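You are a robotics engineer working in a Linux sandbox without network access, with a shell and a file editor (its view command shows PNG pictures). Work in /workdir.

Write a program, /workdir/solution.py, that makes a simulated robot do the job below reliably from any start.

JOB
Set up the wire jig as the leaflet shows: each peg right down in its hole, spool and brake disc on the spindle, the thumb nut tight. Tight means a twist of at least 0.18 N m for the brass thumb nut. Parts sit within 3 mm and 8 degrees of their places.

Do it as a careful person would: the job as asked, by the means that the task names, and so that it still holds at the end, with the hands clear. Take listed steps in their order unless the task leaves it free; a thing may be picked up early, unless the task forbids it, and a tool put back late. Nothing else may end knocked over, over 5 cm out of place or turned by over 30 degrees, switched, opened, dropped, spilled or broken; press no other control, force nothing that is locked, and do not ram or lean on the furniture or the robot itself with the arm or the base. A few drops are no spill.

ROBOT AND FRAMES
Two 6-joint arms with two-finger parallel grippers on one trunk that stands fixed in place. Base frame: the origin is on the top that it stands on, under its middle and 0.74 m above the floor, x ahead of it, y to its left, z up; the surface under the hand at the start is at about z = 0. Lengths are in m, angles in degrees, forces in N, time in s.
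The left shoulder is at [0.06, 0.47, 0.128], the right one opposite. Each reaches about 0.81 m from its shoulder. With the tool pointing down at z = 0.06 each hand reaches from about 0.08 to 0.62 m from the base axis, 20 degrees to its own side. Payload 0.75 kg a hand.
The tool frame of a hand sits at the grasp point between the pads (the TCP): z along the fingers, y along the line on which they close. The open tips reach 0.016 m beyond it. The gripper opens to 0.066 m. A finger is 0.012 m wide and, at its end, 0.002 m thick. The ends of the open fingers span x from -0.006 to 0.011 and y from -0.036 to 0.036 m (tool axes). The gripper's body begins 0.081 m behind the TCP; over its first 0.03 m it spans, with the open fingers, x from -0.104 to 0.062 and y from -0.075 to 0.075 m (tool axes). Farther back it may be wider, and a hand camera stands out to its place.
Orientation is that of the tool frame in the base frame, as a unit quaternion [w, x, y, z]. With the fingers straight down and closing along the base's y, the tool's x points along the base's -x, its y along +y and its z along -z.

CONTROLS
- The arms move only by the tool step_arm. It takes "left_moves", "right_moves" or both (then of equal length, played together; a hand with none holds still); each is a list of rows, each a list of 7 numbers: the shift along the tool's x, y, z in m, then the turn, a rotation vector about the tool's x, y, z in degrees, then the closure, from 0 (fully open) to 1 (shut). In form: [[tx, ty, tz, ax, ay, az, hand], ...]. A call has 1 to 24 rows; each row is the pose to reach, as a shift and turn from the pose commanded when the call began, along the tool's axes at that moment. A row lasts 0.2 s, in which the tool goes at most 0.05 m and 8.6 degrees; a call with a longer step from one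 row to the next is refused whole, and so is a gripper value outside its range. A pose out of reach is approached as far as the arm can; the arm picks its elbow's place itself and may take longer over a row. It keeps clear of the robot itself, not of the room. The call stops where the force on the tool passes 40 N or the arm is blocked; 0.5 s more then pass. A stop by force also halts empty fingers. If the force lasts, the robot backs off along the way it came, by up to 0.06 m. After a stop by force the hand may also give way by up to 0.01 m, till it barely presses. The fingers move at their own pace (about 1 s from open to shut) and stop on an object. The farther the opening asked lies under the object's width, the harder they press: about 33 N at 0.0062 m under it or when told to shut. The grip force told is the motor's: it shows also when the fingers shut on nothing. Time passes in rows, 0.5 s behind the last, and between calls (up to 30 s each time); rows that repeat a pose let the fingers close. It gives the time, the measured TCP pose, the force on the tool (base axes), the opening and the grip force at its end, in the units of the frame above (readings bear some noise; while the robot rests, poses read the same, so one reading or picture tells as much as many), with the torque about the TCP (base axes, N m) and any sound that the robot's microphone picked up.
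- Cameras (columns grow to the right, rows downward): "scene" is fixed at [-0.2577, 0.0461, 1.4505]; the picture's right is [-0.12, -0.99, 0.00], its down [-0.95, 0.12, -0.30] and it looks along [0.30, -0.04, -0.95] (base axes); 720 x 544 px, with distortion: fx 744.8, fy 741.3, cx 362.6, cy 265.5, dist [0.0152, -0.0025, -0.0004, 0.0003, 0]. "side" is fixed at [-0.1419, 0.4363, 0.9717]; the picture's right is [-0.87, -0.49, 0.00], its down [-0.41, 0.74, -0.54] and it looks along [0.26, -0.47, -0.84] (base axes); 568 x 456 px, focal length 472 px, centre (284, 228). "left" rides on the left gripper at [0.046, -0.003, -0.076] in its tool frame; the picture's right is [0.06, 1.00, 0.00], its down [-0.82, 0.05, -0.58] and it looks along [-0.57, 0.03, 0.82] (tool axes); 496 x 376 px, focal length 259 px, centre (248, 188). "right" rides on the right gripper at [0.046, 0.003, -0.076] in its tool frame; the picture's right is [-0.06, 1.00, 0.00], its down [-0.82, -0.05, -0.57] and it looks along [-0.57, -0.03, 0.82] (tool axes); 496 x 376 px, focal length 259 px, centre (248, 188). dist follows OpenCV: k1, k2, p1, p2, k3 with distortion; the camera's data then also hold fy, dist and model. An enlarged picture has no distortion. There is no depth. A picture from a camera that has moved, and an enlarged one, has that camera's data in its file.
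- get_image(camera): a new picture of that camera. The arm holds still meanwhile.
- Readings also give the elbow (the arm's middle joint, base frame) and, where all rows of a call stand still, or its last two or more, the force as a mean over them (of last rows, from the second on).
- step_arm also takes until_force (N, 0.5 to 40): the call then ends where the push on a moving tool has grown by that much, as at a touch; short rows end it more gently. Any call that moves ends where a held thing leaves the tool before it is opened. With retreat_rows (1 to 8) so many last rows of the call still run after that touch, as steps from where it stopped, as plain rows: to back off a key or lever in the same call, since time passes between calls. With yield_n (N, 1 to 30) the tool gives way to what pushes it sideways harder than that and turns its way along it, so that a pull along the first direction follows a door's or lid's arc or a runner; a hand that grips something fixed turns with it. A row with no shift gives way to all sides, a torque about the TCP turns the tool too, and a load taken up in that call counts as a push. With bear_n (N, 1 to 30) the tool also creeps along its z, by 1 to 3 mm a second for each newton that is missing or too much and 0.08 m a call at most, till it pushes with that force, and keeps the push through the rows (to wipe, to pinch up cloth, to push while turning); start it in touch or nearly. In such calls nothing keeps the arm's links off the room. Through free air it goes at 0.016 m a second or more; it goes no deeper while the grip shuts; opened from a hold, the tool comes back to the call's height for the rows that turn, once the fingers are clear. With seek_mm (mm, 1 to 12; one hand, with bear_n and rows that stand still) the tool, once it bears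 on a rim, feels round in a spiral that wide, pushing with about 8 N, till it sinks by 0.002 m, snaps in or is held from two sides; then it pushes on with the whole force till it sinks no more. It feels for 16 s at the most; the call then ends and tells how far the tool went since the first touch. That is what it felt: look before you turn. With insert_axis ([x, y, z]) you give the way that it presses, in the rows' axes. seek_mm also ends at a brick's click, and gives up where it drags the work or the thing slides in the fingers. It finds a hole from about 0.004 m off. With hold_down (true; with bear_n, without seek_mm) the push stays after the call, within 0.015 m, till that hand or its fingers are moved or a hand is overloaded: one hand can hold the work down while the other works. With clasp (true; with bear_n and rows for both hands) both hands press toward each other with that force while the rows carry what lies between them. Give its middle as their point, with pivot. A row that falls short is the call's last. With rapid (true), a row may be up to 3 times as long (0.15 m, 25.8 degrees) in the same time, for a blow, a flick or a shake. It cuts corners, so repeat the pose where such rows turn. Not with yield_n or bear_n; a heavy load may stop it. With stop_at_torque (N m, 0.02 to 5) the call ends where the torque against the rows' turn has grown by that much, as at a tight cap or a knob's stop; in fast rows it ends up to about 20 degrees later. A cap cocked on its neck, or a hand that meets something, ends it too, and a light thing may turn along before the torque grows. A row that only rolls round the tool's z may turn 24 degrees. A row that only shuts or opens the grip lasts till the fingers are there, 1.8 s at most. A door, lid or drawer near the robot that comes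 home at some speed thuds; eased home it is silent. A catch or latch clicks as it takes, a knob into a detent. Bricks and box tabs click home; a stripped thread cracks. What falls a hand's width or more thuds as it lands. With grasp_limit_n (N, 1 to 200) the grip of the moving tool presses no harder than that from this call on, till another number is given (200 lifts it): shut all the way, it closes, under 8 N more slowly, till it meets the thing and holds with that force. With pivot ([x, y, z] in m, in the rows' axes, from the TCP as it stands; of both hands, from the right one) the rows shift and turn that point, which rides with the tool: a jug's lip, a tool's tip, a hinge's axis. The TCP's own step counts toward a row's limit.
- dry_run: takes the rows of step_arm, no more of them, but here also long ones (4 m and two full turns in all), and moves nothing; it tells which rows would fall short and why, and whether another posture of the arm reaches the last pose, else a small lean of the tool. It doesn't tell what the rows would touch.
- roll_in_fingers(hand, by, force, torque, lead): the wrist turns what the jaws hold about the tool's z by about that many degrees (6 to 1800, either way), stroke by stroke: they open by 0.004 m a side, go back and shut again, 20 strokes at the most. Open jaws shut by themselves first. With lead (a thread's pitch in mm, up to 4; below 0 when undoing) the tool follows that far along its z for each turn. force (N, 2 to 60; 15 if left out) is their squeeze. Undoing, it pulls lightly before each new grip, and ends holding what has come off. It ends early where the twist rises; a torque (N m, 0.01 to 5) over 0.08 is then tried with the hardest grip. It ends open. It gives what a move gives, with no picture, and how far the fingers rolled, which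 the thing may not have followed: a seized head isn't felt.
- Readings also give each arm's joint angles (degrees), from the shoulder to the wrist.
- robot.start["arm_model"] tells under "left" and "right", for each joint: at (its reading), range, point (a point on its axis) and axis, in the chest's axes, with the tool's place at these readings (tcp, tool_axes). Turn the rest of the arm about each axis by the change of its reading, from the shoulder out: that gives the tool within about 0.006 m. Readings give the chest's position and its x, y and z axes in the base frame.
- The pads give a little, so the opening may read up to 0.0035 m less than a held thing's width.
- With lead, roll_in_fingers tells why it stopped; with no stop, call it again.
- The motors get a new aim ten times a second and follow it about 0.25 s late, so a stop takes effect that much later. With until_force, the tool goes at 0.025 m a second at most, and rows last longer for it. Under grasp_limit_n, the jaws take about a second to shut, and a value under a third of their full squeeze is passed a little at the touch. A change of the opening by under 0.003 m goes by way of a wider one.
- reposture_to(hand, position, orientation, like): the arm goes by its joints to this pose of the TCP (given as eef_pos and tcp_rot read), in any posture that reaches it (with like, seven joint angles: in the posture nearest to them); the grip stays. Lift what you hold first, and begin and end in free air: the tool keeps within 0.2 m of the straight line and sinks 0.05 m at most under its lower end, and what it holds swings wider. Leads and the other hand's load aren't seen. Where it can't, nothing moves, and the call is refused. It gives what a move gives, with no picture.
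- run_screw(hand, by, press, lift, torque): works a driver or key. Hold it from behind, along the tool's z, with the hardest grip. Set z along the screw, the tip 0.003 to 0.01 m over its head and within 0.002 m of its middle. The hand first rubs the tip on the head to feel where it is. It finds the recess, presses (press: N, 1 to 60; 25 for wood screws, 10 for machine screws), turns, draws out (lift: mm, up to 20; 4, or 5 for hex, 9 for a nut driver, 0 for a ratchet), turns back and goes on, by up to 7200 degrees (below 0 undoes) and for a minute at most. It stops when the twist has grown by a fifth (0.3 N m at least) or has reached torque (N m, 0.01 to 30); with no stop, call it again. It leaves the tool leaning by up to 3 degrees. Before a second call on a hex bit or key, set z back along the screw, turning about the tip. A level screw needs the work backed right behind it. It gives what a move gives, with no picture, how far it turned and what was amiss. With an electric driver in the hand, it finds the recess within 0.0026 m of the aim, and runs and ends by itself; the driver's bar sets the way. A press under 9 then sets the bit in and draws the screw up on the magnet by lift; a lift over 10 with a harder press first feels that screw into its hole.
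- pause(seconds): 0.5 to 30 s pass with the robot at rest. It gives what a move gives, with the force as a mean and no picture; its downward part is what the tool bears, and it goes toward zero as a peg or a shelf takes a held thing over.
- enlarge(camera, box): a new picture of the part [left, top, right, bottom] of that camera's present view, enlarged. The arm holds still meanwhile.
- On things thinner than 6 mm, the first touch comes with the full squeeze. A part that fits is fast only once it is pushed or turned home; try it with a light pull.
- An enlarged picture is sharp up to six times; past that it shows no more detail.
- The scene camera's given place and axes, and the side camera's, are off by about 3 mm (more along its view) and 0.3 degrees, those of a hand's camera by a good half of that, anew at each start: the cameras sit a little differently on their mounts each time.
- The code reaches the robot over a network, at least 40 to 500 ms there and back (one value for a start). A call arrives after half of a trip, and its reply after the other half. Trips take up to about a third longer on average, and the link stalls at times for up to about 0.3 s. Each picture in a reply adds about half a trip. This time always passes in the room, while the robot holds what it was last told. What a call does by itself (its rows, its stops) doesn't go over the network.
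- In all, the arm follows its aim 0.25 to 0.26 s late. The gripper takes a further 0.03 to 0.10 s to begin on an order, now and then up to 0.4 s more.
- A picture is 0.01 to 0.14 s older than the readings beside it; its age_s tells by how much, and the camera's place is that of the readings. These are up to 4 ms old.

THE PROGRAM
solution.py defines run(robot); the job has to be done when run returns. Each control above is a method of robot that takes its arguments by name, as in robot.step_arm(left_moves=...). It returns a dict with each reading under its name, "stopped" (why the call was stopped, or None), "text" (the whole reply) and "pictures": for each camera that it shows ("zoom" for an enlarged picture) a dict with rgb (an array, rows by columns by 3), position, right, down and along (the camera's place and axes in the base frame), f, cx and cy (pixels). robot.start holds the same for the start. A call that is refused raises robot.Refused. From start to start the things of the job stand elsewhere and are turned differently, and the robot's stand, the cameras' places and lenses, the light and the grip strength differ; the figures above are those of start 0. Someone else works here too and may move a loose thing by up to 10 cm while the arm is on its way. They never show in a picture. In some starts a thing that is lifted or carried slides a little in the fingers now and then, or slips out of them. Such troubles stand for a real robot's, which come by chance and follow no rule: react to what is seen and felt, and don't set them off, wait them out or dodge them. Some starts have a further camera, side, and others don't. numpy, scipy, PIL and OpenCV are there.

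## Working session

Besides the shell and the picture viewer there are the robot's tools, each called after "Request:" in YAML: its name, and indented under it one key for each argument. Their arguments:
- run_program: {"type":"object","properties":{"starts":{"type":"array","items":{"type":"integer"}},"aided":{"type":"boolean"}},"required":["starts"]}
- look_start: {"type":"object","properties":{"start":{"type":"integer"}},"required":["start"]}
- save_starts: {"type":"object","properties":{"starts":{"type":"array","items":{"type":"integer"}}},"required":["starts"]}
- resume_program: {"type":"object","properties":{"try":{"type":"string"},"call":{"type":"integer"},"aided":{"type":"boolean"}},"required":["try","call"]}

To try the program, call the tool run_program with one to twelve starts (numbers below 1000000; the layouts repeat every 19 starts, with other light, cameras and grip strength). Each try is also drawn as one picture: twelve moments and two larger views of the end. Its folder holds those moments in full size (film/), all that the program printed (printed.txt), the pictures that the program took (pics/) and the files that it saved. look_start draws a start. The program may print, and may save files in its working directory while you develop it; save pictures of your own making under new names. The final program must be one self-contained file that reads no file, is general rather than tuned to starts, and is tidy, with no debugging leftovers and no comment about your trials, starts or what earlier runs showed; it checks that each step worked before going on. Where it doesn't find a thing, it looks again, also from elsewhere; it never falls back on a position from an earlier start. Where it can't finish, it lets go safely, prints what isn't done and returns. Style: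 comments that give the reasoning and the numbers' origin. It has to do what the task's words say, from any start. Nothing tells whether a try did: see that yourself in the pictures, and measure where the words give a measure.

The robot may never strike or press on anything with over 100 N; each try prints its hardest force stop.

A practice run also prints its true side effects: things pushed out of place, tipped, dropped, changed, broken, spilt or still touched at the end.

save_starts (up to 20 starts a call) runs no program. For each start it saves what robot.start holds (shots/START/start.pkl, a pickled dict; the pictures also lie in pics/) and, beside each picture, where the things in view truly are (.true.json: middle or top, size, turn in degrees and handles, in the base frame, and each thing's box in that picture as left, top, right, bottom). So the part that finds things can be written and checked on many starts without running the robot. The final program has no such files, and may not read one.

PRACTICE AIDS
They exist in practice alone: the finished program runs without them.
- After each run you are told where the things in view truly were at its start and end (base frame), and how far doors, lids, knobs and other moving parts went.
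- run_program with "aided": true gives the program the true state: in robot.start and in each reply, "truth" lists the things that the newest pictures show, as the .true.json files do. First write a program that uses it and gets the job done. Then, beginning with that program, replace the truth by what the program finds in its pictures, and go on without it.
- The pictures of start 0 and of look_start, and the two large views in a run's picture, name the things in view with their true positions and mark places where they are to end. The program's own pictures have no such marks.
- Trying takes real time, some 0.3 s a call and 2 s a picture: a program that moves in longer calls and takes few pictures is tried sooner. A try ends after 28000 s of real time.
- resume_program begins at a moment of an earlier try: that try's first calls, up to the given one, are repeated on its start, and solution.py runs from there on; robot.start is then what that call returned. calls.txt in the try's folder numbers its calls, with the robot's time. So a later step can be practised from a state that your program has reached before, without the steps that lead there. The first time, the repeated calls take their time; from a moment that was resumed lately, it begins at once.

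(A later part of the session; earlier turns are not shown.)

```bash
cd /workdir/dev; cat src/23_edges.py src/25_jig.py src/26_leaflet.py
```

```text
class Edges:
    """For each pixel of a view and each of 12 directions, how far the next edge of that
    direction is (directional chamfer matching). Steps of log brightness count, as they are
    the same in light and shade."""

    def __init__(self, view, blur=1.2):
        self.view, self.slack = view, 2 * blur
        soft = np.log(cv2.GaussianBlur(view.rgb.astype(np.float32), (0, 0), blur) + DARK)
        gx, gy = (cv2.Sobel(soft, cv2.CV_32F, *d, scale=0.125) for d in ((1, 0), (0, 1)))
        xx, yy, xy = (gx * gx).mean(2), (gy * gy).mean(2), (gx * gy).mean(2)
        angle = 0.5 * np.arctan2(2 * xy, xx - yy)
        strength = np.sqrt(0.5 * (xx + yy + np.hypot(xx - yy, 2 * xy)))
        # An edge is a ridge of the gradient that stands out from the grain round it.
        coarse = np.clip(strength[::3, ::3] * 5000, 0, 255).astype(np.uint8)
        grain = cv2.resize(cv2.medianBlur(coarse, 15), tuple(view.size)) / 5000
        edge = strength > np.maximum(OVER_GRAIN * grain, FAINTEST_EDGE / blur)
        edge &= cv2.dilate(view.hidden, np.ones((7, 7), np.uint8)) == 0
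        normal = np.stack([np.cos(angle), np.sin(angle)], -1)
        for sign in (1, -1):
            edge &= strength >= view.sample(view.pixels() + sign * normal, strength)
        self.far = np.empty((12, *edge.shape), np.float32)
        for k in range(12):     # a doubled angle is the same for both senses of an edge
            others = ~edge | (np.abs(wrap(2 * angle - k * math.pi / 6)) > 40 * DEG)
            self.far[k] = cv2.distanceTransform(others.astype(np.uint8), cv2.DIST_L2, 3)

    def trace(self, shape, T):
        """The shape's edge points that show in the pose T, and their directions' numbers."""
        points, tangents = shape.outline(apply(inverse(T), self.view.eye))
        uv = self.view.project(apply(T, points))
        du, dv = (self.view.project(apply(T, points + 0.1 * MM * tangents)) - uv).T
        # A rim seen edge-on crowds its points; one to each 1.5 mm of the picture is kept.
        _, kept = np.unique((uv / (15 * np.hypot(du, dv).max())).round(), axis=0, return_index=True)
        return points[kept], np.round(np.arctan2(du, -dv)[kept] / math.pi * 12).astype(int) % 12

    def fit(self, shape, T, reach, axes=np.eye(3)):
        """(score from 0 to 1, pose) of the shape's best pose near T. `reach` gives how far it
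        may be shifted along, and turned about, the columns of `axes`. A random search that
        narrows round its best finds."""
        view, dice = self.view, np.random.default_rng(0)
        reach, middle = np.asarray(reach, float), apply(T, shape.middle)
        stray = (reach[:3].max() + reach[3:].max() * shape.span) * view.f[0] / np.linalg.norm(middle - view.eye)
        best, found = np.zeros((1, 6)), T
        for level in range(7):
            points, ways = self.trace(shape, found)
            width, count = (0.4 * 0.5 ** level, 40) if level else (1, int(np.clip(stray ** 2, 200, 3000)))
            tries = best[:, None] + width * dice.uniform(-1, 1, (len(best), count, 6))
            tries = np.vstack([best, tries.reshape(-1, 6)]).clip(-1, 1)
            R = Rotation.from_rotvec((tries[:, 3:] * reach[3:]) @ axes.T).as_matrix()
            shift = middle + (tries[:, :3] * reach[:3]) @ axes.T
            uv = view.project((apply(T, points) - middle) @ R.transpose(0, 2, 1) + shift[:, None])
            j, i = np.moveaxis(np.clip(uv, 0, view.size - 1).round().astype(int), -1, 0)
            shows = view.shows(uv)
            near = np.clip(1 - self.far[ways, i, j] / max(self.slack, 0.15 * width * stray), 0, 1)
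            score = (near * shows).sum(1) / np.maximum(shows.sum(1), 0.7 * len(points))
            order = np.argsort(0.01 * (tries ** 2 * (reach > 0)).sum(1) - score)[:20]
            best, k = tries[order], order[0]
            found = pose(R[k] @ T[:3, :3], R[k] @ (T[:3, 3] - middle) + shift[k])
        # A straight edge matches much of a small shape, so its worst direction counts as well.
        weights = np.cos((ways - np.arange(12)[:, None]) * math.pi / 12) ** 4 * shows[k]
        return math.sqrt(score[k] * (weights @ near[k] / (weights.sum(1) + 1e-6)).min()), found

    def search(self, shape, poses, allowed, most):
        """In a view from above: the best places for the shape, turned and raised as in one of
        `poses`, where the mask `allowed` is set."""
        view = self.view
        near = [cv2.convertScaleAbs(np.clip(1 - far / (1.25 * self.slack), 0, 1), alpha=255) for far in self.far]
        (w, h), best, which = view.size, np.zeros(allowed.shape, np.float32), np.zeros(allowed.shape, np.uint8)
        for k, T in enumerate(poses):
            T = shifted(T, at_height(view.eye - apply(T, shape.middle), 0))     # right under the camera
            points, ways = self.trace(shape, T)
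            offsets = (view.project(apply(T, points)) - view.c).round().astype(int)
            marks = np.unique(np.c_[offsets, ways], axis=0)
            total = np.zeros((h, w), np.uint16)
            for dx, dy, way in marks[(np.abs(marks[:, :2]) < view.size).all(1)]:
                total[max(-dy, 0):h - max(dy, 0), max(-dx, 0):w - max(dx, 0)] += \
                    near[way][max(dy, 0):h - max(-dy, 0), max(dx, 0):w - max(-dx, 0)]
            score = total * np.float32(1 / len(marks))
            which[score > best] = k
            best = np.maximum(best, score)
        best[~allowed], found = 0, []
        for _ in range(most):
            _, top, _, (j, i) = cv2.minMaxLoc(best)
            if top > 0:
                T = poses[which[i, j]]
                middle = apply(T, shape.middle)
                found.append(shifted(T, view.on_level([j, i], middle[2]) - middle))
                cv2.circle(best, (j, i), int(np.abs(offsets).max()), 0, -1)
        return found
GRID = np.array([[i * PITCH, j * PITCH, 0.0] for j in range(-2, 3) for i in range(-2, 3)])


def dark_spots(rgb, size):
    """Middles of the roundish spots, up to `size` pixels wide, that are much darker than
    what lies round them."""
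    grey = cv2.GaussianBlur(np.asarray(rgb, np.float32).mean(2), (0, 0), 0.7)
    n = 2 * int(size) + 1
    ground = cv2.morphologyEx(grey, cv2.MORPH_CLOSE, cv2.getStructuringElement(cv2.MORPH_ELLIPSE, (n, n)))
    dark = ((grey < 0.65 * ground) & (ground > 35)).astype(np.uint8)
    _, labels, stats, middles = cv2.connectedComponentsWithStats(dark)
    spots = []
    for k, (x, y, w, h, area) in enumerate(stats):
        if k and area >= 6 and x > 0 and y > 0 and x + w < grey.shape[1] and y + h < grey.shape[0]:
            spread = np.linalg.eigvalsh(np.cov(np.nonzero(labels[y:y + h, x:x + w] == k), bias=True)) + 1 / 12
            full = 4 * math.pi * math.sqrt(spread[0] * spread[1])    # an ellipse's area
            if area > 0.93 * full and spread[0] > 0.1 * spread[1]:
                spots.append([*middles[k], 4 * math.sqrt(spread[1])])
    return np.array(spots).reshape(-1, 3)


def match(points, marks, tolerance):
    """Index pairs of the points that have a mark within the tolerance, and of those marks."""
    if not len(points) or not len(marks):
        return np.zeros(0, int), np.zeros(0, int)
    d = np.linalg.norm(points[:, None, :2] - marks[None, :, :2], axis=2)
    near = np.nonzero(d.min(1) < tolerance)[0]
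    return near, d.argmin(1)[near]


def fit_lattice(marks, pitch, nodes, tolerance):
    """The level pose that lays most of the nodes on marks, and how many those are."""
    best, count = None, 0
    for middle in marks:
        d = marks - middle
        for step in d[np.abs(np.hypot(d[:, 0], d[:, 1]) - pitch) < tolerance]:
            R = rot([0, 0, math.atan2(step[1], step[0])])
            for node in nodes:
                T = pose(R, middle - R @ node)
                n = len(match(apply(T, nodes), marks, 2 * tolerance)[0])
                if n > count:
                    best, count = T, n
        if count == len(nodes):
            break
    for _ in range(2 if best is not None else 0):
        i, j = match(apply(best, nodes), marks, 2 * tolerance)
        best, count = level_fit(nodes[i], marks[j]), len(i)
    return best, count


def find_jig(plan):
    """The plate's pose (x towards the spindle, origin in its middle hole), or None."""
    size = 2 * HOLE_R * plan.f[0] / (plan.eye[2] - PLATE_Z)
    spots = dark_spots(plan.rgb, 1.2 * size)
    spots = spots[np.abs(spots[:, 2] / size - 1) < 0.4]
    marks = plan.on_level(spots[:, :2], PLATE_Z)
    # Only spots with two neighbours a pitch away can be holes.
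    d = np.linalg.norm(marks[:, None] - marks[None], axis=2)
    T, count = fit_lattice(marks[(np.abs(d - PITCH) < 1.5 * MM).sum(1) >= 2], PITCH, GRID, 1.5 * MM)
    if count < 21:      # with fewer, a whole row might be missing
        return None
    # The brown board shows beside the plate on the spindle's side only.
    board = [[x, y, BOARD_Z - PLATE_Z] for x in (0.115, 0.135, 0.15) for y in (-0.06, -0.045, 0.045, 0.06)]

    def brownness(T):
        rgb = plan.colours(apply(T, board))
        return np.median(rgb[:, 0] / rgb[:, 2])

    *_, second, best = sorted((T @ spin(k * math.pi / 2) for k in range(4)), key=brownness)
    dbg('jig', count, brownness(best), brownness(second), best[:3, 3] * 1e3, math.atan2(best[1, 0], best[0, 0]) / DEG)  # DBG
    return best if brownness(best) > 1.15 * brownness(second) else None


def camera_from_holes(view, holes, doubt):
    """The camera's true pose from the plate's holes, with its weight (inverse covariance), or
    None. view.T is the guess; where it puts the holes may be wrong by `doubt`."""
    spots = dark_spots(view.rgb, 0.06 * view.f[0])
    spots = spots[view.shows(spots[:, :2])]
    marks = view.on_level(spots[:, :2], PLATE_Z)
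    width = spots[:, 2] / view.f[0] * ((marks - view.eye) @ view.T[:3, 2])
    sized = (width > HOLE_R) & (width < 3.2 * HOLE_R)
    spots, marks, guess = spots[sized, :2], marks[sized], view.T
    loose = np.r_[[doubt] * 3, [doubt / 0.25] * 3]

    def place(x):
        view.T = pose(rot(x[3:]) @ guess[:3, :3], guess[:3, 3] + x[:3])

    def misfit(x, i, j):
        place(x)
        return np.r_[(view.project(holes[j]) - spots[i]).ravel() / SPOT_NOISE, x / loose]

    shifts = [np.zeros(3)]
    if doubt > PITCH / 4 and len(marks):    # any hole near the most central spot may be its own
        mark = marks[np.linalg.norm(marks - np.median(marks, 0), axis=1).argmin()]
        shifts = [hole - mark for hole in holes if apart(hole, mark) < 2 * doubt]
    best, top = None, 0
    for shift in shifts:
        x, fit = np.r_[shift, 0, 0, 0], None
        for tolerance in (min(PITCH / 4, 2 * doubt), 3 * MM, MM):
            place(x)
            i, j = match(view.on_level(spots, PLATE_Z), holes, tolerance)
            if len(i) < 3:
                fit = None
                break
            fit = least_squares(misfit, x, args=(i, j), loss="soft_l1", f_scale=2, x_scale=loose)
            x = fit.x
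        if fit is not None:
            place(x)
            # Holes that should show and don't speak against a fit that is off by a row.
            score = len(i) - 0.5 * (view.shows(view.project(holes), 8).sum() - len(i)) * (len(shifts) > 1)
            if score > top:
                J = fit.jac[:-6]
                best, top = (view.T, J.T @ J, len(i)), score
    view.T = guess
    if best is None or (len(shifts) > 1 and top < 8):
        return None
    # However sharp the picture, the readings beside it have their rounding and noise.
    C, H, count = best
    noise = np.diag(np.r_[[0.15 * MM] * 3, [0.05 * DEG] * 3] ** -2)
    return C, H - H @ np.linalg.solve(H + noise, H), count
# The leaflet is an A3 sheet that leans back by 30 degrees. Its frame: the origin in the middle
# of its lower edge, x to the right, y up the sheet. Drawn here, in mm: its border and its three
# dark pictures of the board. The last of them is the one "from above".
LEAFLET_AXES, LEAFLET_Z = rot([0, 0, -90 * DEG]) @ rot([60 * DEG, 0, 0]), 0.009
PANEL_LINES = [rectangle(85.8, 10, 182.6, 78), rectangle(91, 13.5, 153, 74.8)]
PANEL = Drawing(PANEL_LINES, 3 * MM)
LEAFLET = Drawing([rectangle(-210, 0, 210, 297), PANEL_LINES[0],
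                   [(-40.6, 85.5), (55.4, 69.3), (40.6, 10), (-55.8, 27)],
                   [(-175.6, 260.3), (-78.8, 244), (-93.6, 185.4), (-190.4, 202)]], 15 * MM)
PANEL_MIDDLE, PANEL_SCALE = np.array([0.122, 0.0442, 0.0]), 0.361


def find_leaflet(view):
    """The leaflet's pose, or None. It stands ahead of the robot and faces it."""
    edges = Edges(view, blur=0.8)
    finds = [edges.fit(LEAFLET, pose(LEAFLET_AXES, [x, y, LEAFLET_Z]), [0.05, 0.05, 0, 0, 0, 20 * DEG])
             for x in np.arange(0.27, 0.62, 0.08) for y in np.arange(-0.24, 0.25, 0.08)]
    score, T = edges.fit(LEAFLET, max(finds, key=lambda f: f[0])[1], [0.01, 0.01, 0.006, 0, 0, 2 * DEG])
    dbg('leaflet', score, sorted(round(float(f[0]), 2) for f in finds)[-4:])  # DBG
    return T if score > LEAFLET_SCORE else None


def read_pattern(view, leaflet):
    """{hole's number: kind of peg} from the picture "from above", or None if it isn't clear."""
    score, T = Edges(view).fit(PANEL, leaflet, [0.015, 0.015, 0.015, 0, 0, 3 * DEG], leaflet[:3, :3])
    pattern = {}
    for hole, node in enumerate(PANEL_MIDDLE + PANEL_SCALE * GRID):
        # Printed radii in mm: a hole 1.1, a white peg 2.2, a red one 3.2, a black one 4.3.
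        core, rim, plate = (np.median(view.colours(apply(T, node + r * MM * ring(8))), 0) for r in (0.5, 2.7, 5.5))
        core, rim = core / plate, rim / plate
        NODES.append((core, rim))  # DBG
        if rim[0] > 1.5 * rim[1]:
            pattern[hole] = RED
        elif rim.mean() < 0.6 and core.mean() < 0.6:
            pattern[hole] = BLACK
        elif core.mean() > 1.15:
            pattern[hole] = WHITE
        elif core.mean() > 0.95 or rim.mean() < 0.8:    # no empty hole either
            return None
    dbg('panel', score)  # DBG
    return pattern if score > 0.4 and pattern else None
```

```bash
cd /workdir/dev; cat src/27_bench.py
```

```text
BLOCK = Drawing([rectangle(-75, -75, 75, 75)], 6 * MM)
BLOCK_HOLES = box_points([-0.05, -0.05, 0], [0.05, 0.05, 0], 0.05)


class Part:
    def __init__(self, kind, T, score=1.0):
        self.kind, self.T, self.score = kind, T, score

    @property
    def middle(self):
        return apply(self.T, self.kind.middle)

    def overlaps(self, other):
        return apart(self.middle, other.middle) < 0.9 * (self.kind.radius + other.kind.radius)


def distinct(parts):
    """The parts by falling score, without those that overlap a better one."""
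    kept = []
    for part in sorted(parts, key=lambda part: -part.score):
        if not any(map(part.overlaps, kept)):
            kept.append(part)
    return kept


def lying(kind, way, place, tilt=90 * DEG):
    """The pose of a part on the ground at `place`, tilted with its top towards `way`."""
    R = rot([0, 0, way]) @ rot([0, tilt, 0])
    lowest = (kind.profile @ [-math.sin(tilt), math.cos(tilt)]).min()
    return pose(R, np.asarray(place) - at_height(R @ kind.middle, lowest))


def on_head(kind, place):
    return lying(kind, 0, place, math.pi)


def fallen(kind, place, ways):
    """Poses of a tipped part. The black peg is so wide that it also rests on its pin and its
    rim, which lie 11 mm apart along it and 10 mm across: at 48 degrees."""
    return [lying(kind, 2 * math.pi * k / ways, place, tilt * DEG)
            for tilt in ((90, 48) if kind is BLACK else (90,)) for k in range(ways)]


def coloured_like(view, kind, T):
    """Whether the colour at that pose fits the kind, on its upper face or half way down. The
    limits are wide: a side takes on the ground's colour, and gleams make black grey."""
    around = np.median(view.colours(apply(T, kind.middle) + (kind.radius + 15 * MM) * ring(16)).mean(1))
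    for height in [kind.height / 2] + [kind.height * stands(T)] * (not tipped(T)):
        r, g, b = np.median(view.colours(apply(T, 0.65 * kind.radius * ring(16) + height * UP)), 0)
        light, grey = (r + g + b) / 3 / around, max(r, g, b) < 1.6 * min(r, g, b) + 8
        COL[:] = [r, g, b, light]  # DBG
        if {BLACK: grey and light < 1.0, SPOOL: grey and light < 1.2, OTHER_SPOOL: grey and light < 1.2,
                WHITE: grey and light > 0.35, RED: r > 1.3 * g and b > 0.65 * g, DISC: b > 1.2 * r,
                NUT: g > 0.65 * r and (r > 1.3 * b or light > 1.0)}[kind]:
            return True
    return False


def refit(edges, kind, T, reach, turn=25 * DEG):
    """The best find of a part that rests as at the pose T, within `reach` of it."""
    score, T = edges.fit(kind.shown(T), T, [reach, reach, 0, 0, 0, turn * tipped(T)])
    return Part(kind, T, score * coloured_like(edges.view, kind, T))


def box_gap(points, T, low, high):
    """Signed distances of points from a box."""
    local = apply(inverse(T), points)
    d = np.maximum(low - local, local - high)
    return np.linalg.norm(np.maximum(d, 0), axis=1) + np.minimum(d.max(1), 0)


def post_gap(points, T, radius, bottom, top):
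    """Signed distances of points from a cylinder round the z axis of T."""
    x, y, z = apply(inverse(T), points).T
    side, end = np.hypot(x, y) - radius, np.maximum(bottom - z, z - top)
    return np.hypot(np.maximum(side, 0), np.maximum(end, 0)) + np.minimum(np.maximum(side, end), 0)


class Bench:
    """What stands on the table, as far as it has been seen."""

    def __init__(self, shoulders):
        self.jig = self.leaflet = self.block = None
        self.loose, self.fitted = [], []
        # The trunk is a foot, a pole that leans back and a head on it. Each arm stands on a
        # drum on a flat plate.
        self.posts = [rod([0, 0, 0], [0, 0, 0.05], 0.05), rod([0, 0, 0.05], [0, 0, 0.1], 0.032),
                      rod([0, 0, 0.06], [-0.14, 0, 0.54], 0.022), rod([-0.15, 0, 0.52], [-0.15, 0, 0.68], 0.028),
                      rod([-0.125, -0.058, 0.64], [-0.125, 0.058, 0.64], 0.043)]
        for shoulder in shoulders:
            self.posts += [rod(at_height(shoulder, 0), at_height(shoulder, top), radius)
                           for top, radius in ((0.17, 0.058), (0.02, 0.11))]

    @property
    def holes(self):
        return apply(self.jig, GRID)

    @property
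    def spindle(self):
        return pose(np.eye(3), at_height(apply(self.jig, [SPINDLE_X, 0, 0]), COLLAR_Z))

    def slabs(self):
        """The plate, the peg block and the jig's board as boxes, the highest first."""
        slabs = []
        if self.jig is not None:
            slabs += [(self.jig, [-0.086, -0.086, -1], [0.086, 0.086, 0]),
                      (self.jig, [-0.100, -0.100, -1], [0.168, 0.092, BOARD_Z - PLATE_Z])]
        if self.block is not None:
            slabs.insert(1, (self.block, [-BLOCK_HALF, -BLOCK_HALF, -1], [BLOCK_HALF, BLOCK_HALF, 0]))
        return slabs

    def gaps(self, points, but=(), slabs=True):
        """Each point's distance from the nearest thing on the table, the parts `but` left out."""
        gaps = [box_gap(points, *slab) for slab in self.slabs() if slabs]
        gaps += [post_gap(points, *post) for post in self.posts]
        gaps += [post_gap(points, part.T, part.kind.radius, part.kind.tip[2], part.kind.height)
                 for part in self.loose + self.fitted if part not in but]
        if self.jig is not None:
            gaps.append(post_gap(points, self.spindle, 0.005, 0, SPINDLE.height))
        if self.leaflet is not None:
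            gaps.append(box_gap(points, self.leaflet, [-0.215, -0.01, -0.2], [0.215, 0.3, 0.004]))
        return np.min(gaps, axis=0)

    def level(self, place):
        """The height of the ground there."""
        for frame, low, high in self.slabs():
            if box_gap(at_height(place, 0)[None], frame, low, high)[0] < 0:
                return frame[2, 3] + high[2]
        return 0.0

    def rest(self, view, kind, T):
        """A pose found on the table's level, moved along the line of sight onto what is there.
        A peg stands in a hole only, so one that isn't on the plate is in the block."""
        middle = apply(T, kind.middle)
        pixel = view.project(middle)
        level = self.level(view.on_level(pixel, middle[2] + BLOCK_Z))
        if kind in PEGS and stands(T):
            level = max(level, BLOCK_Z)
        return shifted(T, view.on_level(pixel, middle[2] + level) - middle)

    def clearings(self, near):
        """Places on the table to set a part down, the roomiest first; 9 cm is room enough."""
        spots = box_points([0.14, -0.34, 0], [0.44, 0.34, 0], 0.04)
        room = np.minimum(self.gaps(spots), 0.09) - 0.1 * np.linalg.norm(spots - near, axis=1)
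        return spots[np.argsort(-room)]

    def veil(self, plan, arms):
        """Mark what the robot and the leaflet hide in a view from above."""
        for T, radius, bottom, top in self.posts + arms:
            plan.hide(apply(T, np.vstack([radius * ring(12) + z * UP for z in np.linspace(bottom, top, 8)])))
        if self.leaflet is not None:
            plan.hide(apply(self.leaflet, box_points([-0.21, 0, 0], [0.21, 0.297, 0], 0.05)))
        return plan

    def open_ground(self, plan):
        """The pixels of a view from above in which a loose part might show."""
        mask = 1 - plan.hidden
        taken = [(part.middle, part.kind.radius) for part in self.fitted] + [(self.spindle[:3, 3], 0.012)]
        for place, radius in taken:
            cv2.circle(mask, [int(v) for v in plan.project(place)], int(radius * plan.f[0] / plan.eye[2]), 0, -1)
        return mask > 0

    def spot_block(self, edges):
        """The peg block's pose, or None. Pegs in its 3 x 3 holes speak for a find."""
        poses = [pose(rot([0, 0, k * 2 * DEG]), BLOCK_Z * UP) for k in range(45)]
        pegs = np.array([part.middle for part in self.loose if part.kind in PEGS])
        best, top = None, 0.56
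        for T in edges.search(BLOCK, poses, self.open_ground(edges.view), 4):
            score, T = edges.fit(BLOCK, T, [3 * MM, 3 * MM, 0, 0, 0, 2 * DEG])
            score += 0.05 * len(match(apply(T, BLOCK_HOLES), pegs, 4 * MM)[0])
            dbg('block', score, T[:3, 3] * 1e3)  # DBG
            if score > top and apart(T[:3, 3], self.jig[:3, 3]) > 2 * BLOCK_HALF:
                best, top = T, score
        return best

    def spot(self, edges, kind, poses):
        """The parts of a kind that a view from above seems to show in one of these poses. Seen
        askew, a part's foot may be taken for its top, hence the reach of the second fit."""
        places = edges.search(kind.shown(poses[0]), poses, self.open_ground(edges.view), 14)
        parts = [refit(edges, kind, self.rest(edges.view, kind, T), 0.5 * kind.height, 15 * DEG) for T in places]
        return [part for part in parts if part.score > WORTH_A_LOOK and not any(map(part.overlaps, self.fitted))]

    def lacking(self, wanted, least):
        """The kinds of which fewer are listed, with that score at least, than `wanted` has."""
        return [kind for kind in dict.fromkeys(wanted)
                if sum(part.kind is kind and part.score > least for part in self.loose) < wanted.count(kind)]

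    def take_in(self, plan, wanted):
        """List the loose things that a view from above shows. `wanted` has the kind of each part
        still to be fitted; where too few stand, fallen ones are sought."""
        edges = Edges(plan, blur=1.0)
        for kind in dict.fromkeys(wanted + [OTHER_SPOOL] * (SPOOL in wanted)):
            self.loose = distinct(self.loose + self.spot(edges, kind, [np.eye(4)]))
        block = self.spot_block(edges)
        self.block = self.block if block is None else block
        for kind in self.lacking(wanted, SURE):
            found = self.spot(edges, kind, fallen(kind, np.zeros(3), 24))
            self.loose = distinct(self.loose + found + self.spot(edges, kind, [on_head(kind, np.zeros(3))]))
        dbg('loose', *[f'{p.kind.name[:3]}{p.score:.2f}({p.middle[0]*1e3:.0f},{p.middle[1]*1e3:.0f},{p.T[2,2]:.0f})' for p in self.loose])  # DBG

    def correct(self, part, seen):
        """Replace an entry by what was seen from close by, if anything. The block and its other
        pegs were listed from the same far view as a peg in it, so they are as far off."""
        self.loose.remove(part)
        if seen is None:
            return
        if self.level(part.middle) == BLOCK_Z and stands(part.T) and stands(seen.T):
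            shift = at_height(seen.middle - part.middle, 0)
            for other in self.loose:
                other.T = shifted(other.T, shift * (self.level(other.middle) == BLOCK_Z))
            self.block = shifted(self.block, shift)
        self.loose = [other for other in self.loose if not other.overlaps(seen)] + [seen]

    def identify(self, edges, part, reach):
        """The part as a close view shows it near its listed place, or None. Unless it is
        clearly found as listed, its other ways of resting are tried. In deep shade a weak find
        will do, if it is just where a clear one was listed."""
        kind, ground = part.kind, at_height(part.middle, self.level(part.middle))
        standing = upright(ground if ground[2] > 0 else ground - kind.tip)      # in a hole, or on its pin
        finds = [refit(edges, kind, part.T, reach)]
        if kind in (*PEGS, NUT) and not tipped(part.T):     # only a pin or boss tells which way up it is
            finds.append(refit(edges, kind, on_head(kind, ground) if stands(part.T) else standing, reach))
        if max(find.score for find in finds) < SURE:
            finds += [refit(edges, kind, T, reach) for T in [standing, *fallen(kind, ground, 8)]]
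        best = max(finds, key=lambda find: find.score)
        dbg('identify', kind.name, np.array([f.score for f in finds]), (best.middle - part.middle) * 1e3)  # DBG
        confirmed = part.score > LIKELY and best is finds[0] and apart(best.middle, part.middle) < 3 * MM
        return best if best.score > (WORTH_A_LOOK if confirmed else LIKELY) else None
```

```bash
cd /workdir/dev; cat src/30_arm.py
```

```text
class Chain:
    """The arm's kinematics as the motors read them, from robot.start["arm_model"]."""

    def __init__(self, start, side):
        model = start["arm_model"][side]
        self.used = [k for k, axis in enumerate(model["axis"]) if any(axis)]
        chest = pose(np.array(start["chest axes"]).T, start["chest position"])
        self.at = np.radians(model["at"])[self.used]
        self.limits = np.radians(model["range"])[self.used]
        self.points = apply(chest, np.array(model["point"])[self.used])
        self.axes = [unit(chest[:3, :3] @ model["axis"][k]) for k in self.used]
        axes = Rotation.from_matrix(np.array(model["tool_axes"]).T).as_matrix()
        self.tool = chest @ pose(axes, model["tcp"])
        self.shoulder = self.points[1]

    def frames(self, q):
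        """The tool's pose, and a point on each joint's axis with that axis."""
        G, points, axes = np.eye(4), [], []
        for axis, point, turn in zip(self.axes, self.points, q - self.at):
            axes.append(G[:3, :3] @ axis)
            points.append(G[:3, :3] @ point + G[:3, 3])
            R = rot(axis * turn)
            G = G @ pose(R, point - R @ point)
        return G @ self.tool, np.array(points), np.array(axes)

    def forward(self, q):
        return self.frames(q)[0]

    def solve(self, T, q):
        """Joint angles near q that give the pose T, or None (Newton's method)."""
        for _ in range(25):
            F, points, axes = self.frames(q)
            error = np.r_[T[:3, 3] - F[:3, 3], rotvec(T[:3, :3] @ F[:3, :3].T)]
            if np.abs(error).max() < 1e-5:
                return q
            J = np.vstack([np.cross(axes, F[:3, 3] - points).T, axes.T])
            step = np.linalg.solve(J.T @ J + 1e-6 * np.eye(6), J.T @ error)
            q = q + step * min(1, 0.5 / np.abs(step).max())
        return None

    def posture(self, T):
        """The elbow-up posture for the pose T, or None if it isn't well within reach."""
        wrist = T[:3, 3] - WRIST_TO_TCP * T[:3, 2]
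        if not NEAR_REACH < np.linalg.norm(wrist - self.shoulder) < FAR_REACH:
            return None
        q = np.radians([0.0, 10.0, 85.0, 0.0, 85.0, 0.0])
        for joint, way in ((0, wrist - self.shoulder), (5, -T[:3, 0])):
            F, _, axes = self.frames(q)
            now = F[:3, 3] - self.shoulder if joint == 0 else -F[:3, 0]
            q[joint] += wrap(math.atan2(way[1], way[0]) - math.atan2(now[1], now[0])) * np.sign(axes[joint][2])
        q = self.solve(T, q)
        return None if q is None else wrap(q)

    def allows(self, q, margin):
        """Whether the joints are that far from their limits, and the wrist isn't near straight,
        where two of its joints would swing wildly."""
        return (q > self.limits[:, 0] + margin).all() and (q < self.limits[:, 1] - margin).all() and q[4] > 8 * DEG + margin


class Arm:
    """One arm. All poses that go in and out are true ones, in the jig's world: the
    difference from the readings is learnt from what the hand's camera sees."""

    # Spread of the unknowns: 6 joint zeros, the camera's place and turn on the hand, the
    # arm's place in the scene camera's world, and the droop of 4 joints per metre of lever.
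    PRIOR = np.r_[[3 * DEG] * 6, [2 * MM] * 3, [0.2 * DEG] * 3, 10 * MM, 10 * MM, 2 * MM,
                  1.5 * DEG, 1.5 * DEG, 3 * DEG, 3 * DEG]

    def __init__(self, robot, side):
        self.robot, self.side = robot, side
        self.chain = Chain(robot.start, side)
        self.mount = inverse(self.chain.tool) @ View(robot.start["pictures"][side]).T
        self.errors, self.sightings = np.zeros(len(self.PRIOR)), []
        self.note(robot.start)
        self.aim, self.friction, self.rested = self.q + SAG, FRICTION, False
        self.closure = 0.0
        self.blank = robot.start["pictures"][side]

    def note(self, reply):
        """Keep the readings of a reply. The pose is told more finely than the joints."""
        self.reply, side = reply, self.side
        w, x, y, z = reply[side + "_tcp_rot"]
        T = pose(Rotation.from_quat([x, y, z, w]).as_matrix(), reply[side + "_eef_pos"])
        told = np.radians(reply[side + "_joint angles"])[self.chain.used]
        fine = self.chain.solve(T, told)
        self.q = told if fine is None or np.abs(fine - told).max() > DEG else fine
        self.width = reply[side + "_grip_width"]
        return reply

    # ---- readings and truth

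    def levers(self, q):
        """The lever of the hand's weight about each of the four middle joints."""
        T, points, axes = self.chain.frames(q)
        return np.cross(axes, T[:3, 3] - 0.6 * WRIST_TO_TCP * T[:3, 2] - points)[1:5, 2]

    def joint_errors(self, q):
        return self.errors[:6] + np.r_[0, self.errors[15:] * self.levers(q), 0]

    def true_pose(self, q):
        return shifted(self.chain.forward(q + self.joint_errors(q)), self.errors[12:15])

    @property
    def T(self):
        return self.true_pose(self.q)

    @property
    def camera(self):
        """The camera's true pose in the tool's frame."""
        return pose(rot(self.errors[9:12]) @ self.mount[:3, :3], self.mount[:3, 3] + self.errors[6:9])

    def joints_for(self, T, near=None):
        """The joint readings at which the tool truly has the pose T, or None."""
        T = shifted(T, -self.errors[12:15])
        q = self.chain.posture(T) if near is None else self.chain.solve(T, near + self.joint_errors(near))
        if q is None:
            return None
        q = q - self.joint_errors(q - self.joint_errors(q))
        return q if self.chain.allows(q, LIMIT_MARGIN if near is None else DEG) else None

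    def learn(self, C, weight):
        """Take in that the camera now truly has the pose C; `weight` is the inverse of that
        pose's covariance."""
        self.sightings.append((self.q.copy(), self.levers(self.q), C, weight))
        self.reckon()

    def reckon(self, move=np.eye(4)):
        """Fit the errors to all sightings (Gauss-Newton), after a move of the plate they refer to."""
        self.sightings = [(q, levers, move @ seen, W) for q, levers, seen, W in self.sightings]
        for _ in range(3):
            H, g = np.diag(self.PRIOR ** -2), -self.errors * self.PRIOR ** -2
            for q, levers, seen, W in self.sightings:
                T, points, axes = self.chain.frames(q + self.errors[:6] + np.r_[0, self.errors[15:] * levers, 0])
                model = T @ self.camera
                J = np.zeros((6, len(g)))
                J[:, :6] = np.vstack([np.cross(axes, model[:3, 3] - points).T, axes.T])
                J[:3, 6:9] = J[3:, 9:12] = T[:3, :3]
                J[:3, 12:15] = np.eye(3)
                J[:, 15:] = J[:, 1:5] * levers
                miss = np.r_[seen[:3, 3] - model[:3, 3] - self.errors[12:15],
                             rotvec(seen[:3, :3] @ model[:3, :3].T)]
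                H, g = H + J.T @ W @ J, g + J.T @ W @ miss
            self.errors = self.errors + np.linalg.solve(H, g)

    def links(self):
        """Upper arm, forearm and hand as rods."""
        T, joints, _ = self.chain.frames(self.q)
        return [rod(joints[1], joints[2], 0.04), rod(joints[2], joints[4], 0.04), rod(joints[4], T[:3, 3], 0.06)]

    # ---- seeing

    def frame(self, picture):
        """A View of a picture of this hand, at the camera's true pose, the fingers masked."""
        view = View(picture)
        view.T = self.camera
        for sign in (1, -1):
            view.hide((FINGER_OUTLINE + [0, self.width / 2, 0]) * [1, sign, 1])
        view.T = self.T @ self.camera
        return view

    def look(self, box=None):
        """A new picture; with a box, that part of it enlarged."""
        if not self.rested:
            self.note(self.robot.pause(seconds=0.5))    # the joints creep a little after a move
            self.rested = True
        if box is None:
            picture = self.robot.get_image(camera=self.side)["pictures"][self.side]
        else:
            picture = self.robot.enlarge(camera=self.side, box=box)["pictures"]["zoom"]
        view = self.frame(picture)
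        keep_view(self, view, picture)  # DBG
        return view

    # ---- moving

    def send(self, aims, **options):
        """One step_arm call through these joint aims. Rows count from the pose last commanded."""
        origin = inverse(self.chain.forward(self.aim))
        rows = []
        for aim in aims:
            D = origin @ self.chain.forward(aim)
            rows.append([float(v) for v in (*D[:3, 3], *np.degrees(rotvec(D[:3, :3])), self.closure)])
        before = self.q
        try:
            reply = self.note(self.robot.step_arm(**{self.side + "_moves": rows}, **options))
        except self.robot.Refused as refusal:
            raise Trouble(f"a move was refused: {refusal}") from None
        self.rested = False
        keep_move(self, before, aims, options)  # DBG
        self.aim = np.array(aims[-1])
        if reply["stopped"]:
            self.aim = self.q.copy()      # a stop makes the measured pose the commanded one
            raise Trouble(f"the {self.side} arm was stopped: {reply['stopped']}")

    def rows_between(self, a, b):
        """Aims from a to b, halved till each step fits in a row."""
        D = inverse(self.chain.forward(a)) @ self.chain.forward(b)
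        if np.linalg.norm(D[:3, 3]) < ROW_SHIFT and np.linalg.norm(rotvec(D[:3, :3])) < ROW_TURN:
            return [b]
        return self.rows_between(a, (a + b) / 2) + self.rows_between((a + b) / 2, b)

    def follow(self, path, free=True):
        """Move through these joint readings. A joint moves only once its aim leads it by its
        friction, so each aim is put that far ahead, in the way that the joint has to go."""
        aims, aim, q = [], self.aim.copy(), self.q.copy()
        way, run = np.zeros(6), np.zeros(6)
        for goal in path:
            moving = np.abs(goal - q) > STILL
            new = np.where(moving, np.sign(goal - q), way)
            run = np.where(new == way, run, 0) + np.where(moving, np.abs(goal - q), 0)
            way, q = new, np.where(moving, goal, q)
            ahead = q + SAG + way * self.friction
            aims += self.rows_between(aim, ahead)
            aim = ahead
        for k in range(0, len(aims), MOST_ROWS):
            self.send(aims[k:k + MOST_ROWS])
        if free:
            # The commanded pose is never told; a joint's miss shows how far the reckoning is off.
            self.aim = self.aim + ADAPT * (self.q - q)
            beyond = np.clip((self.q - q) * way, -0.5 * DEG, 0.5 * DEG) * (run > 0.5 * DEG)
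            self.friction = np.clip(self.friction - 0.04 * beyond, 0.5 * FRICTION, 2 * FRICTION)

    def line(self, goals, step):
        """Joint readings along straight lines through these true poses, a row per `step`."""
        path, A, q = [], self.T, self.q
        for B in goals:
            n = max(1, math.ceil(np.linalg.norm(A[:3, 3] - B[:3, 3]) / step),
                    math.ceil(np.linalg.norm(rotvec(A[:3, :3].T @ B[:3, :3])) / (0.7 * ROW_TURN)))
            for k in range(n):
                q = self.joints_for(between(A, B, (k + 1) / n), q)
                if q is None:
                    raise Trouble("the arm doesn't reach there")
                path.append(q)
            A = B
        return path

    def slide(self, *goals, step=0.015, free=True):
        self.follow(self.line(goals, step), free)

    def miss(self, goal, point):
        """How far a point of the tool is from where the goal pose has it."""
        return apply(goal, point) - apply(self.T, point)

    def settle(self, goal, point, tolerance, tries=4):
        """Correct until a point of the tool is where the goal pose has it, within `tolerance`
        sideways and twice that in height."""
        for _ in range(tries):
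            miss = self.miss(goal, point)
            if math.hypot(*miss[:2]) < tolerance and abs(miss[2]) < 2 * tolerance:
                break
            self.slide(goal)

    def grip(self, width, **options):
        """Open or shut the fingers to that width, with the arm still."""
        self.closure = float(np.clip(1 - width / FULL_OPENING, 0, 1))
        self.send([self.aim] * 2, **options)

    def relax(self):
        """Stop pressing: aim each joint at where it is."""
        self.send(self.rows_between(self.aim, self.q + SAG) + [self.q + SAG])

    def roll(self, angle, pace=22 * DEG, **options):
        """Turn the wrist alone to that reading, by `pace` a row at most (24 degrees are allowed)."""
        aim = np.r_[self.aim[:5], angle]
        self.send(np.linspace(self.aim, aim, math.ceil(abs(angle - self.aim[5]) / pace) + 2)[1:], **options)

    def resisted(self, angle, twist):
        """Roll on as slowly as one call allows; True if it ended as the twist grew by that much."""
        try:
            self.roll(angle, (abs(angle - self.aim[5]) + DEG) / (MOST_ROWS - 1), stop_at_torque=twist)
        except Trouble:
            if "torque" not in (self.reply["stopped"] or ""):
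                raise
            return True
        return False


class Trouble(Exception):
    """A step didn't work; the caller lets go safely and tries again."""


@contextmanager
def reported():
    """Trouble ends the block, is printed, and the work goes on after it."""
    try:
        yield
    except Trouble as trouble:
        print(f"Trouble: {trouble}.")
        dbg("TROUBLE", str(trouble))  # DBG
```

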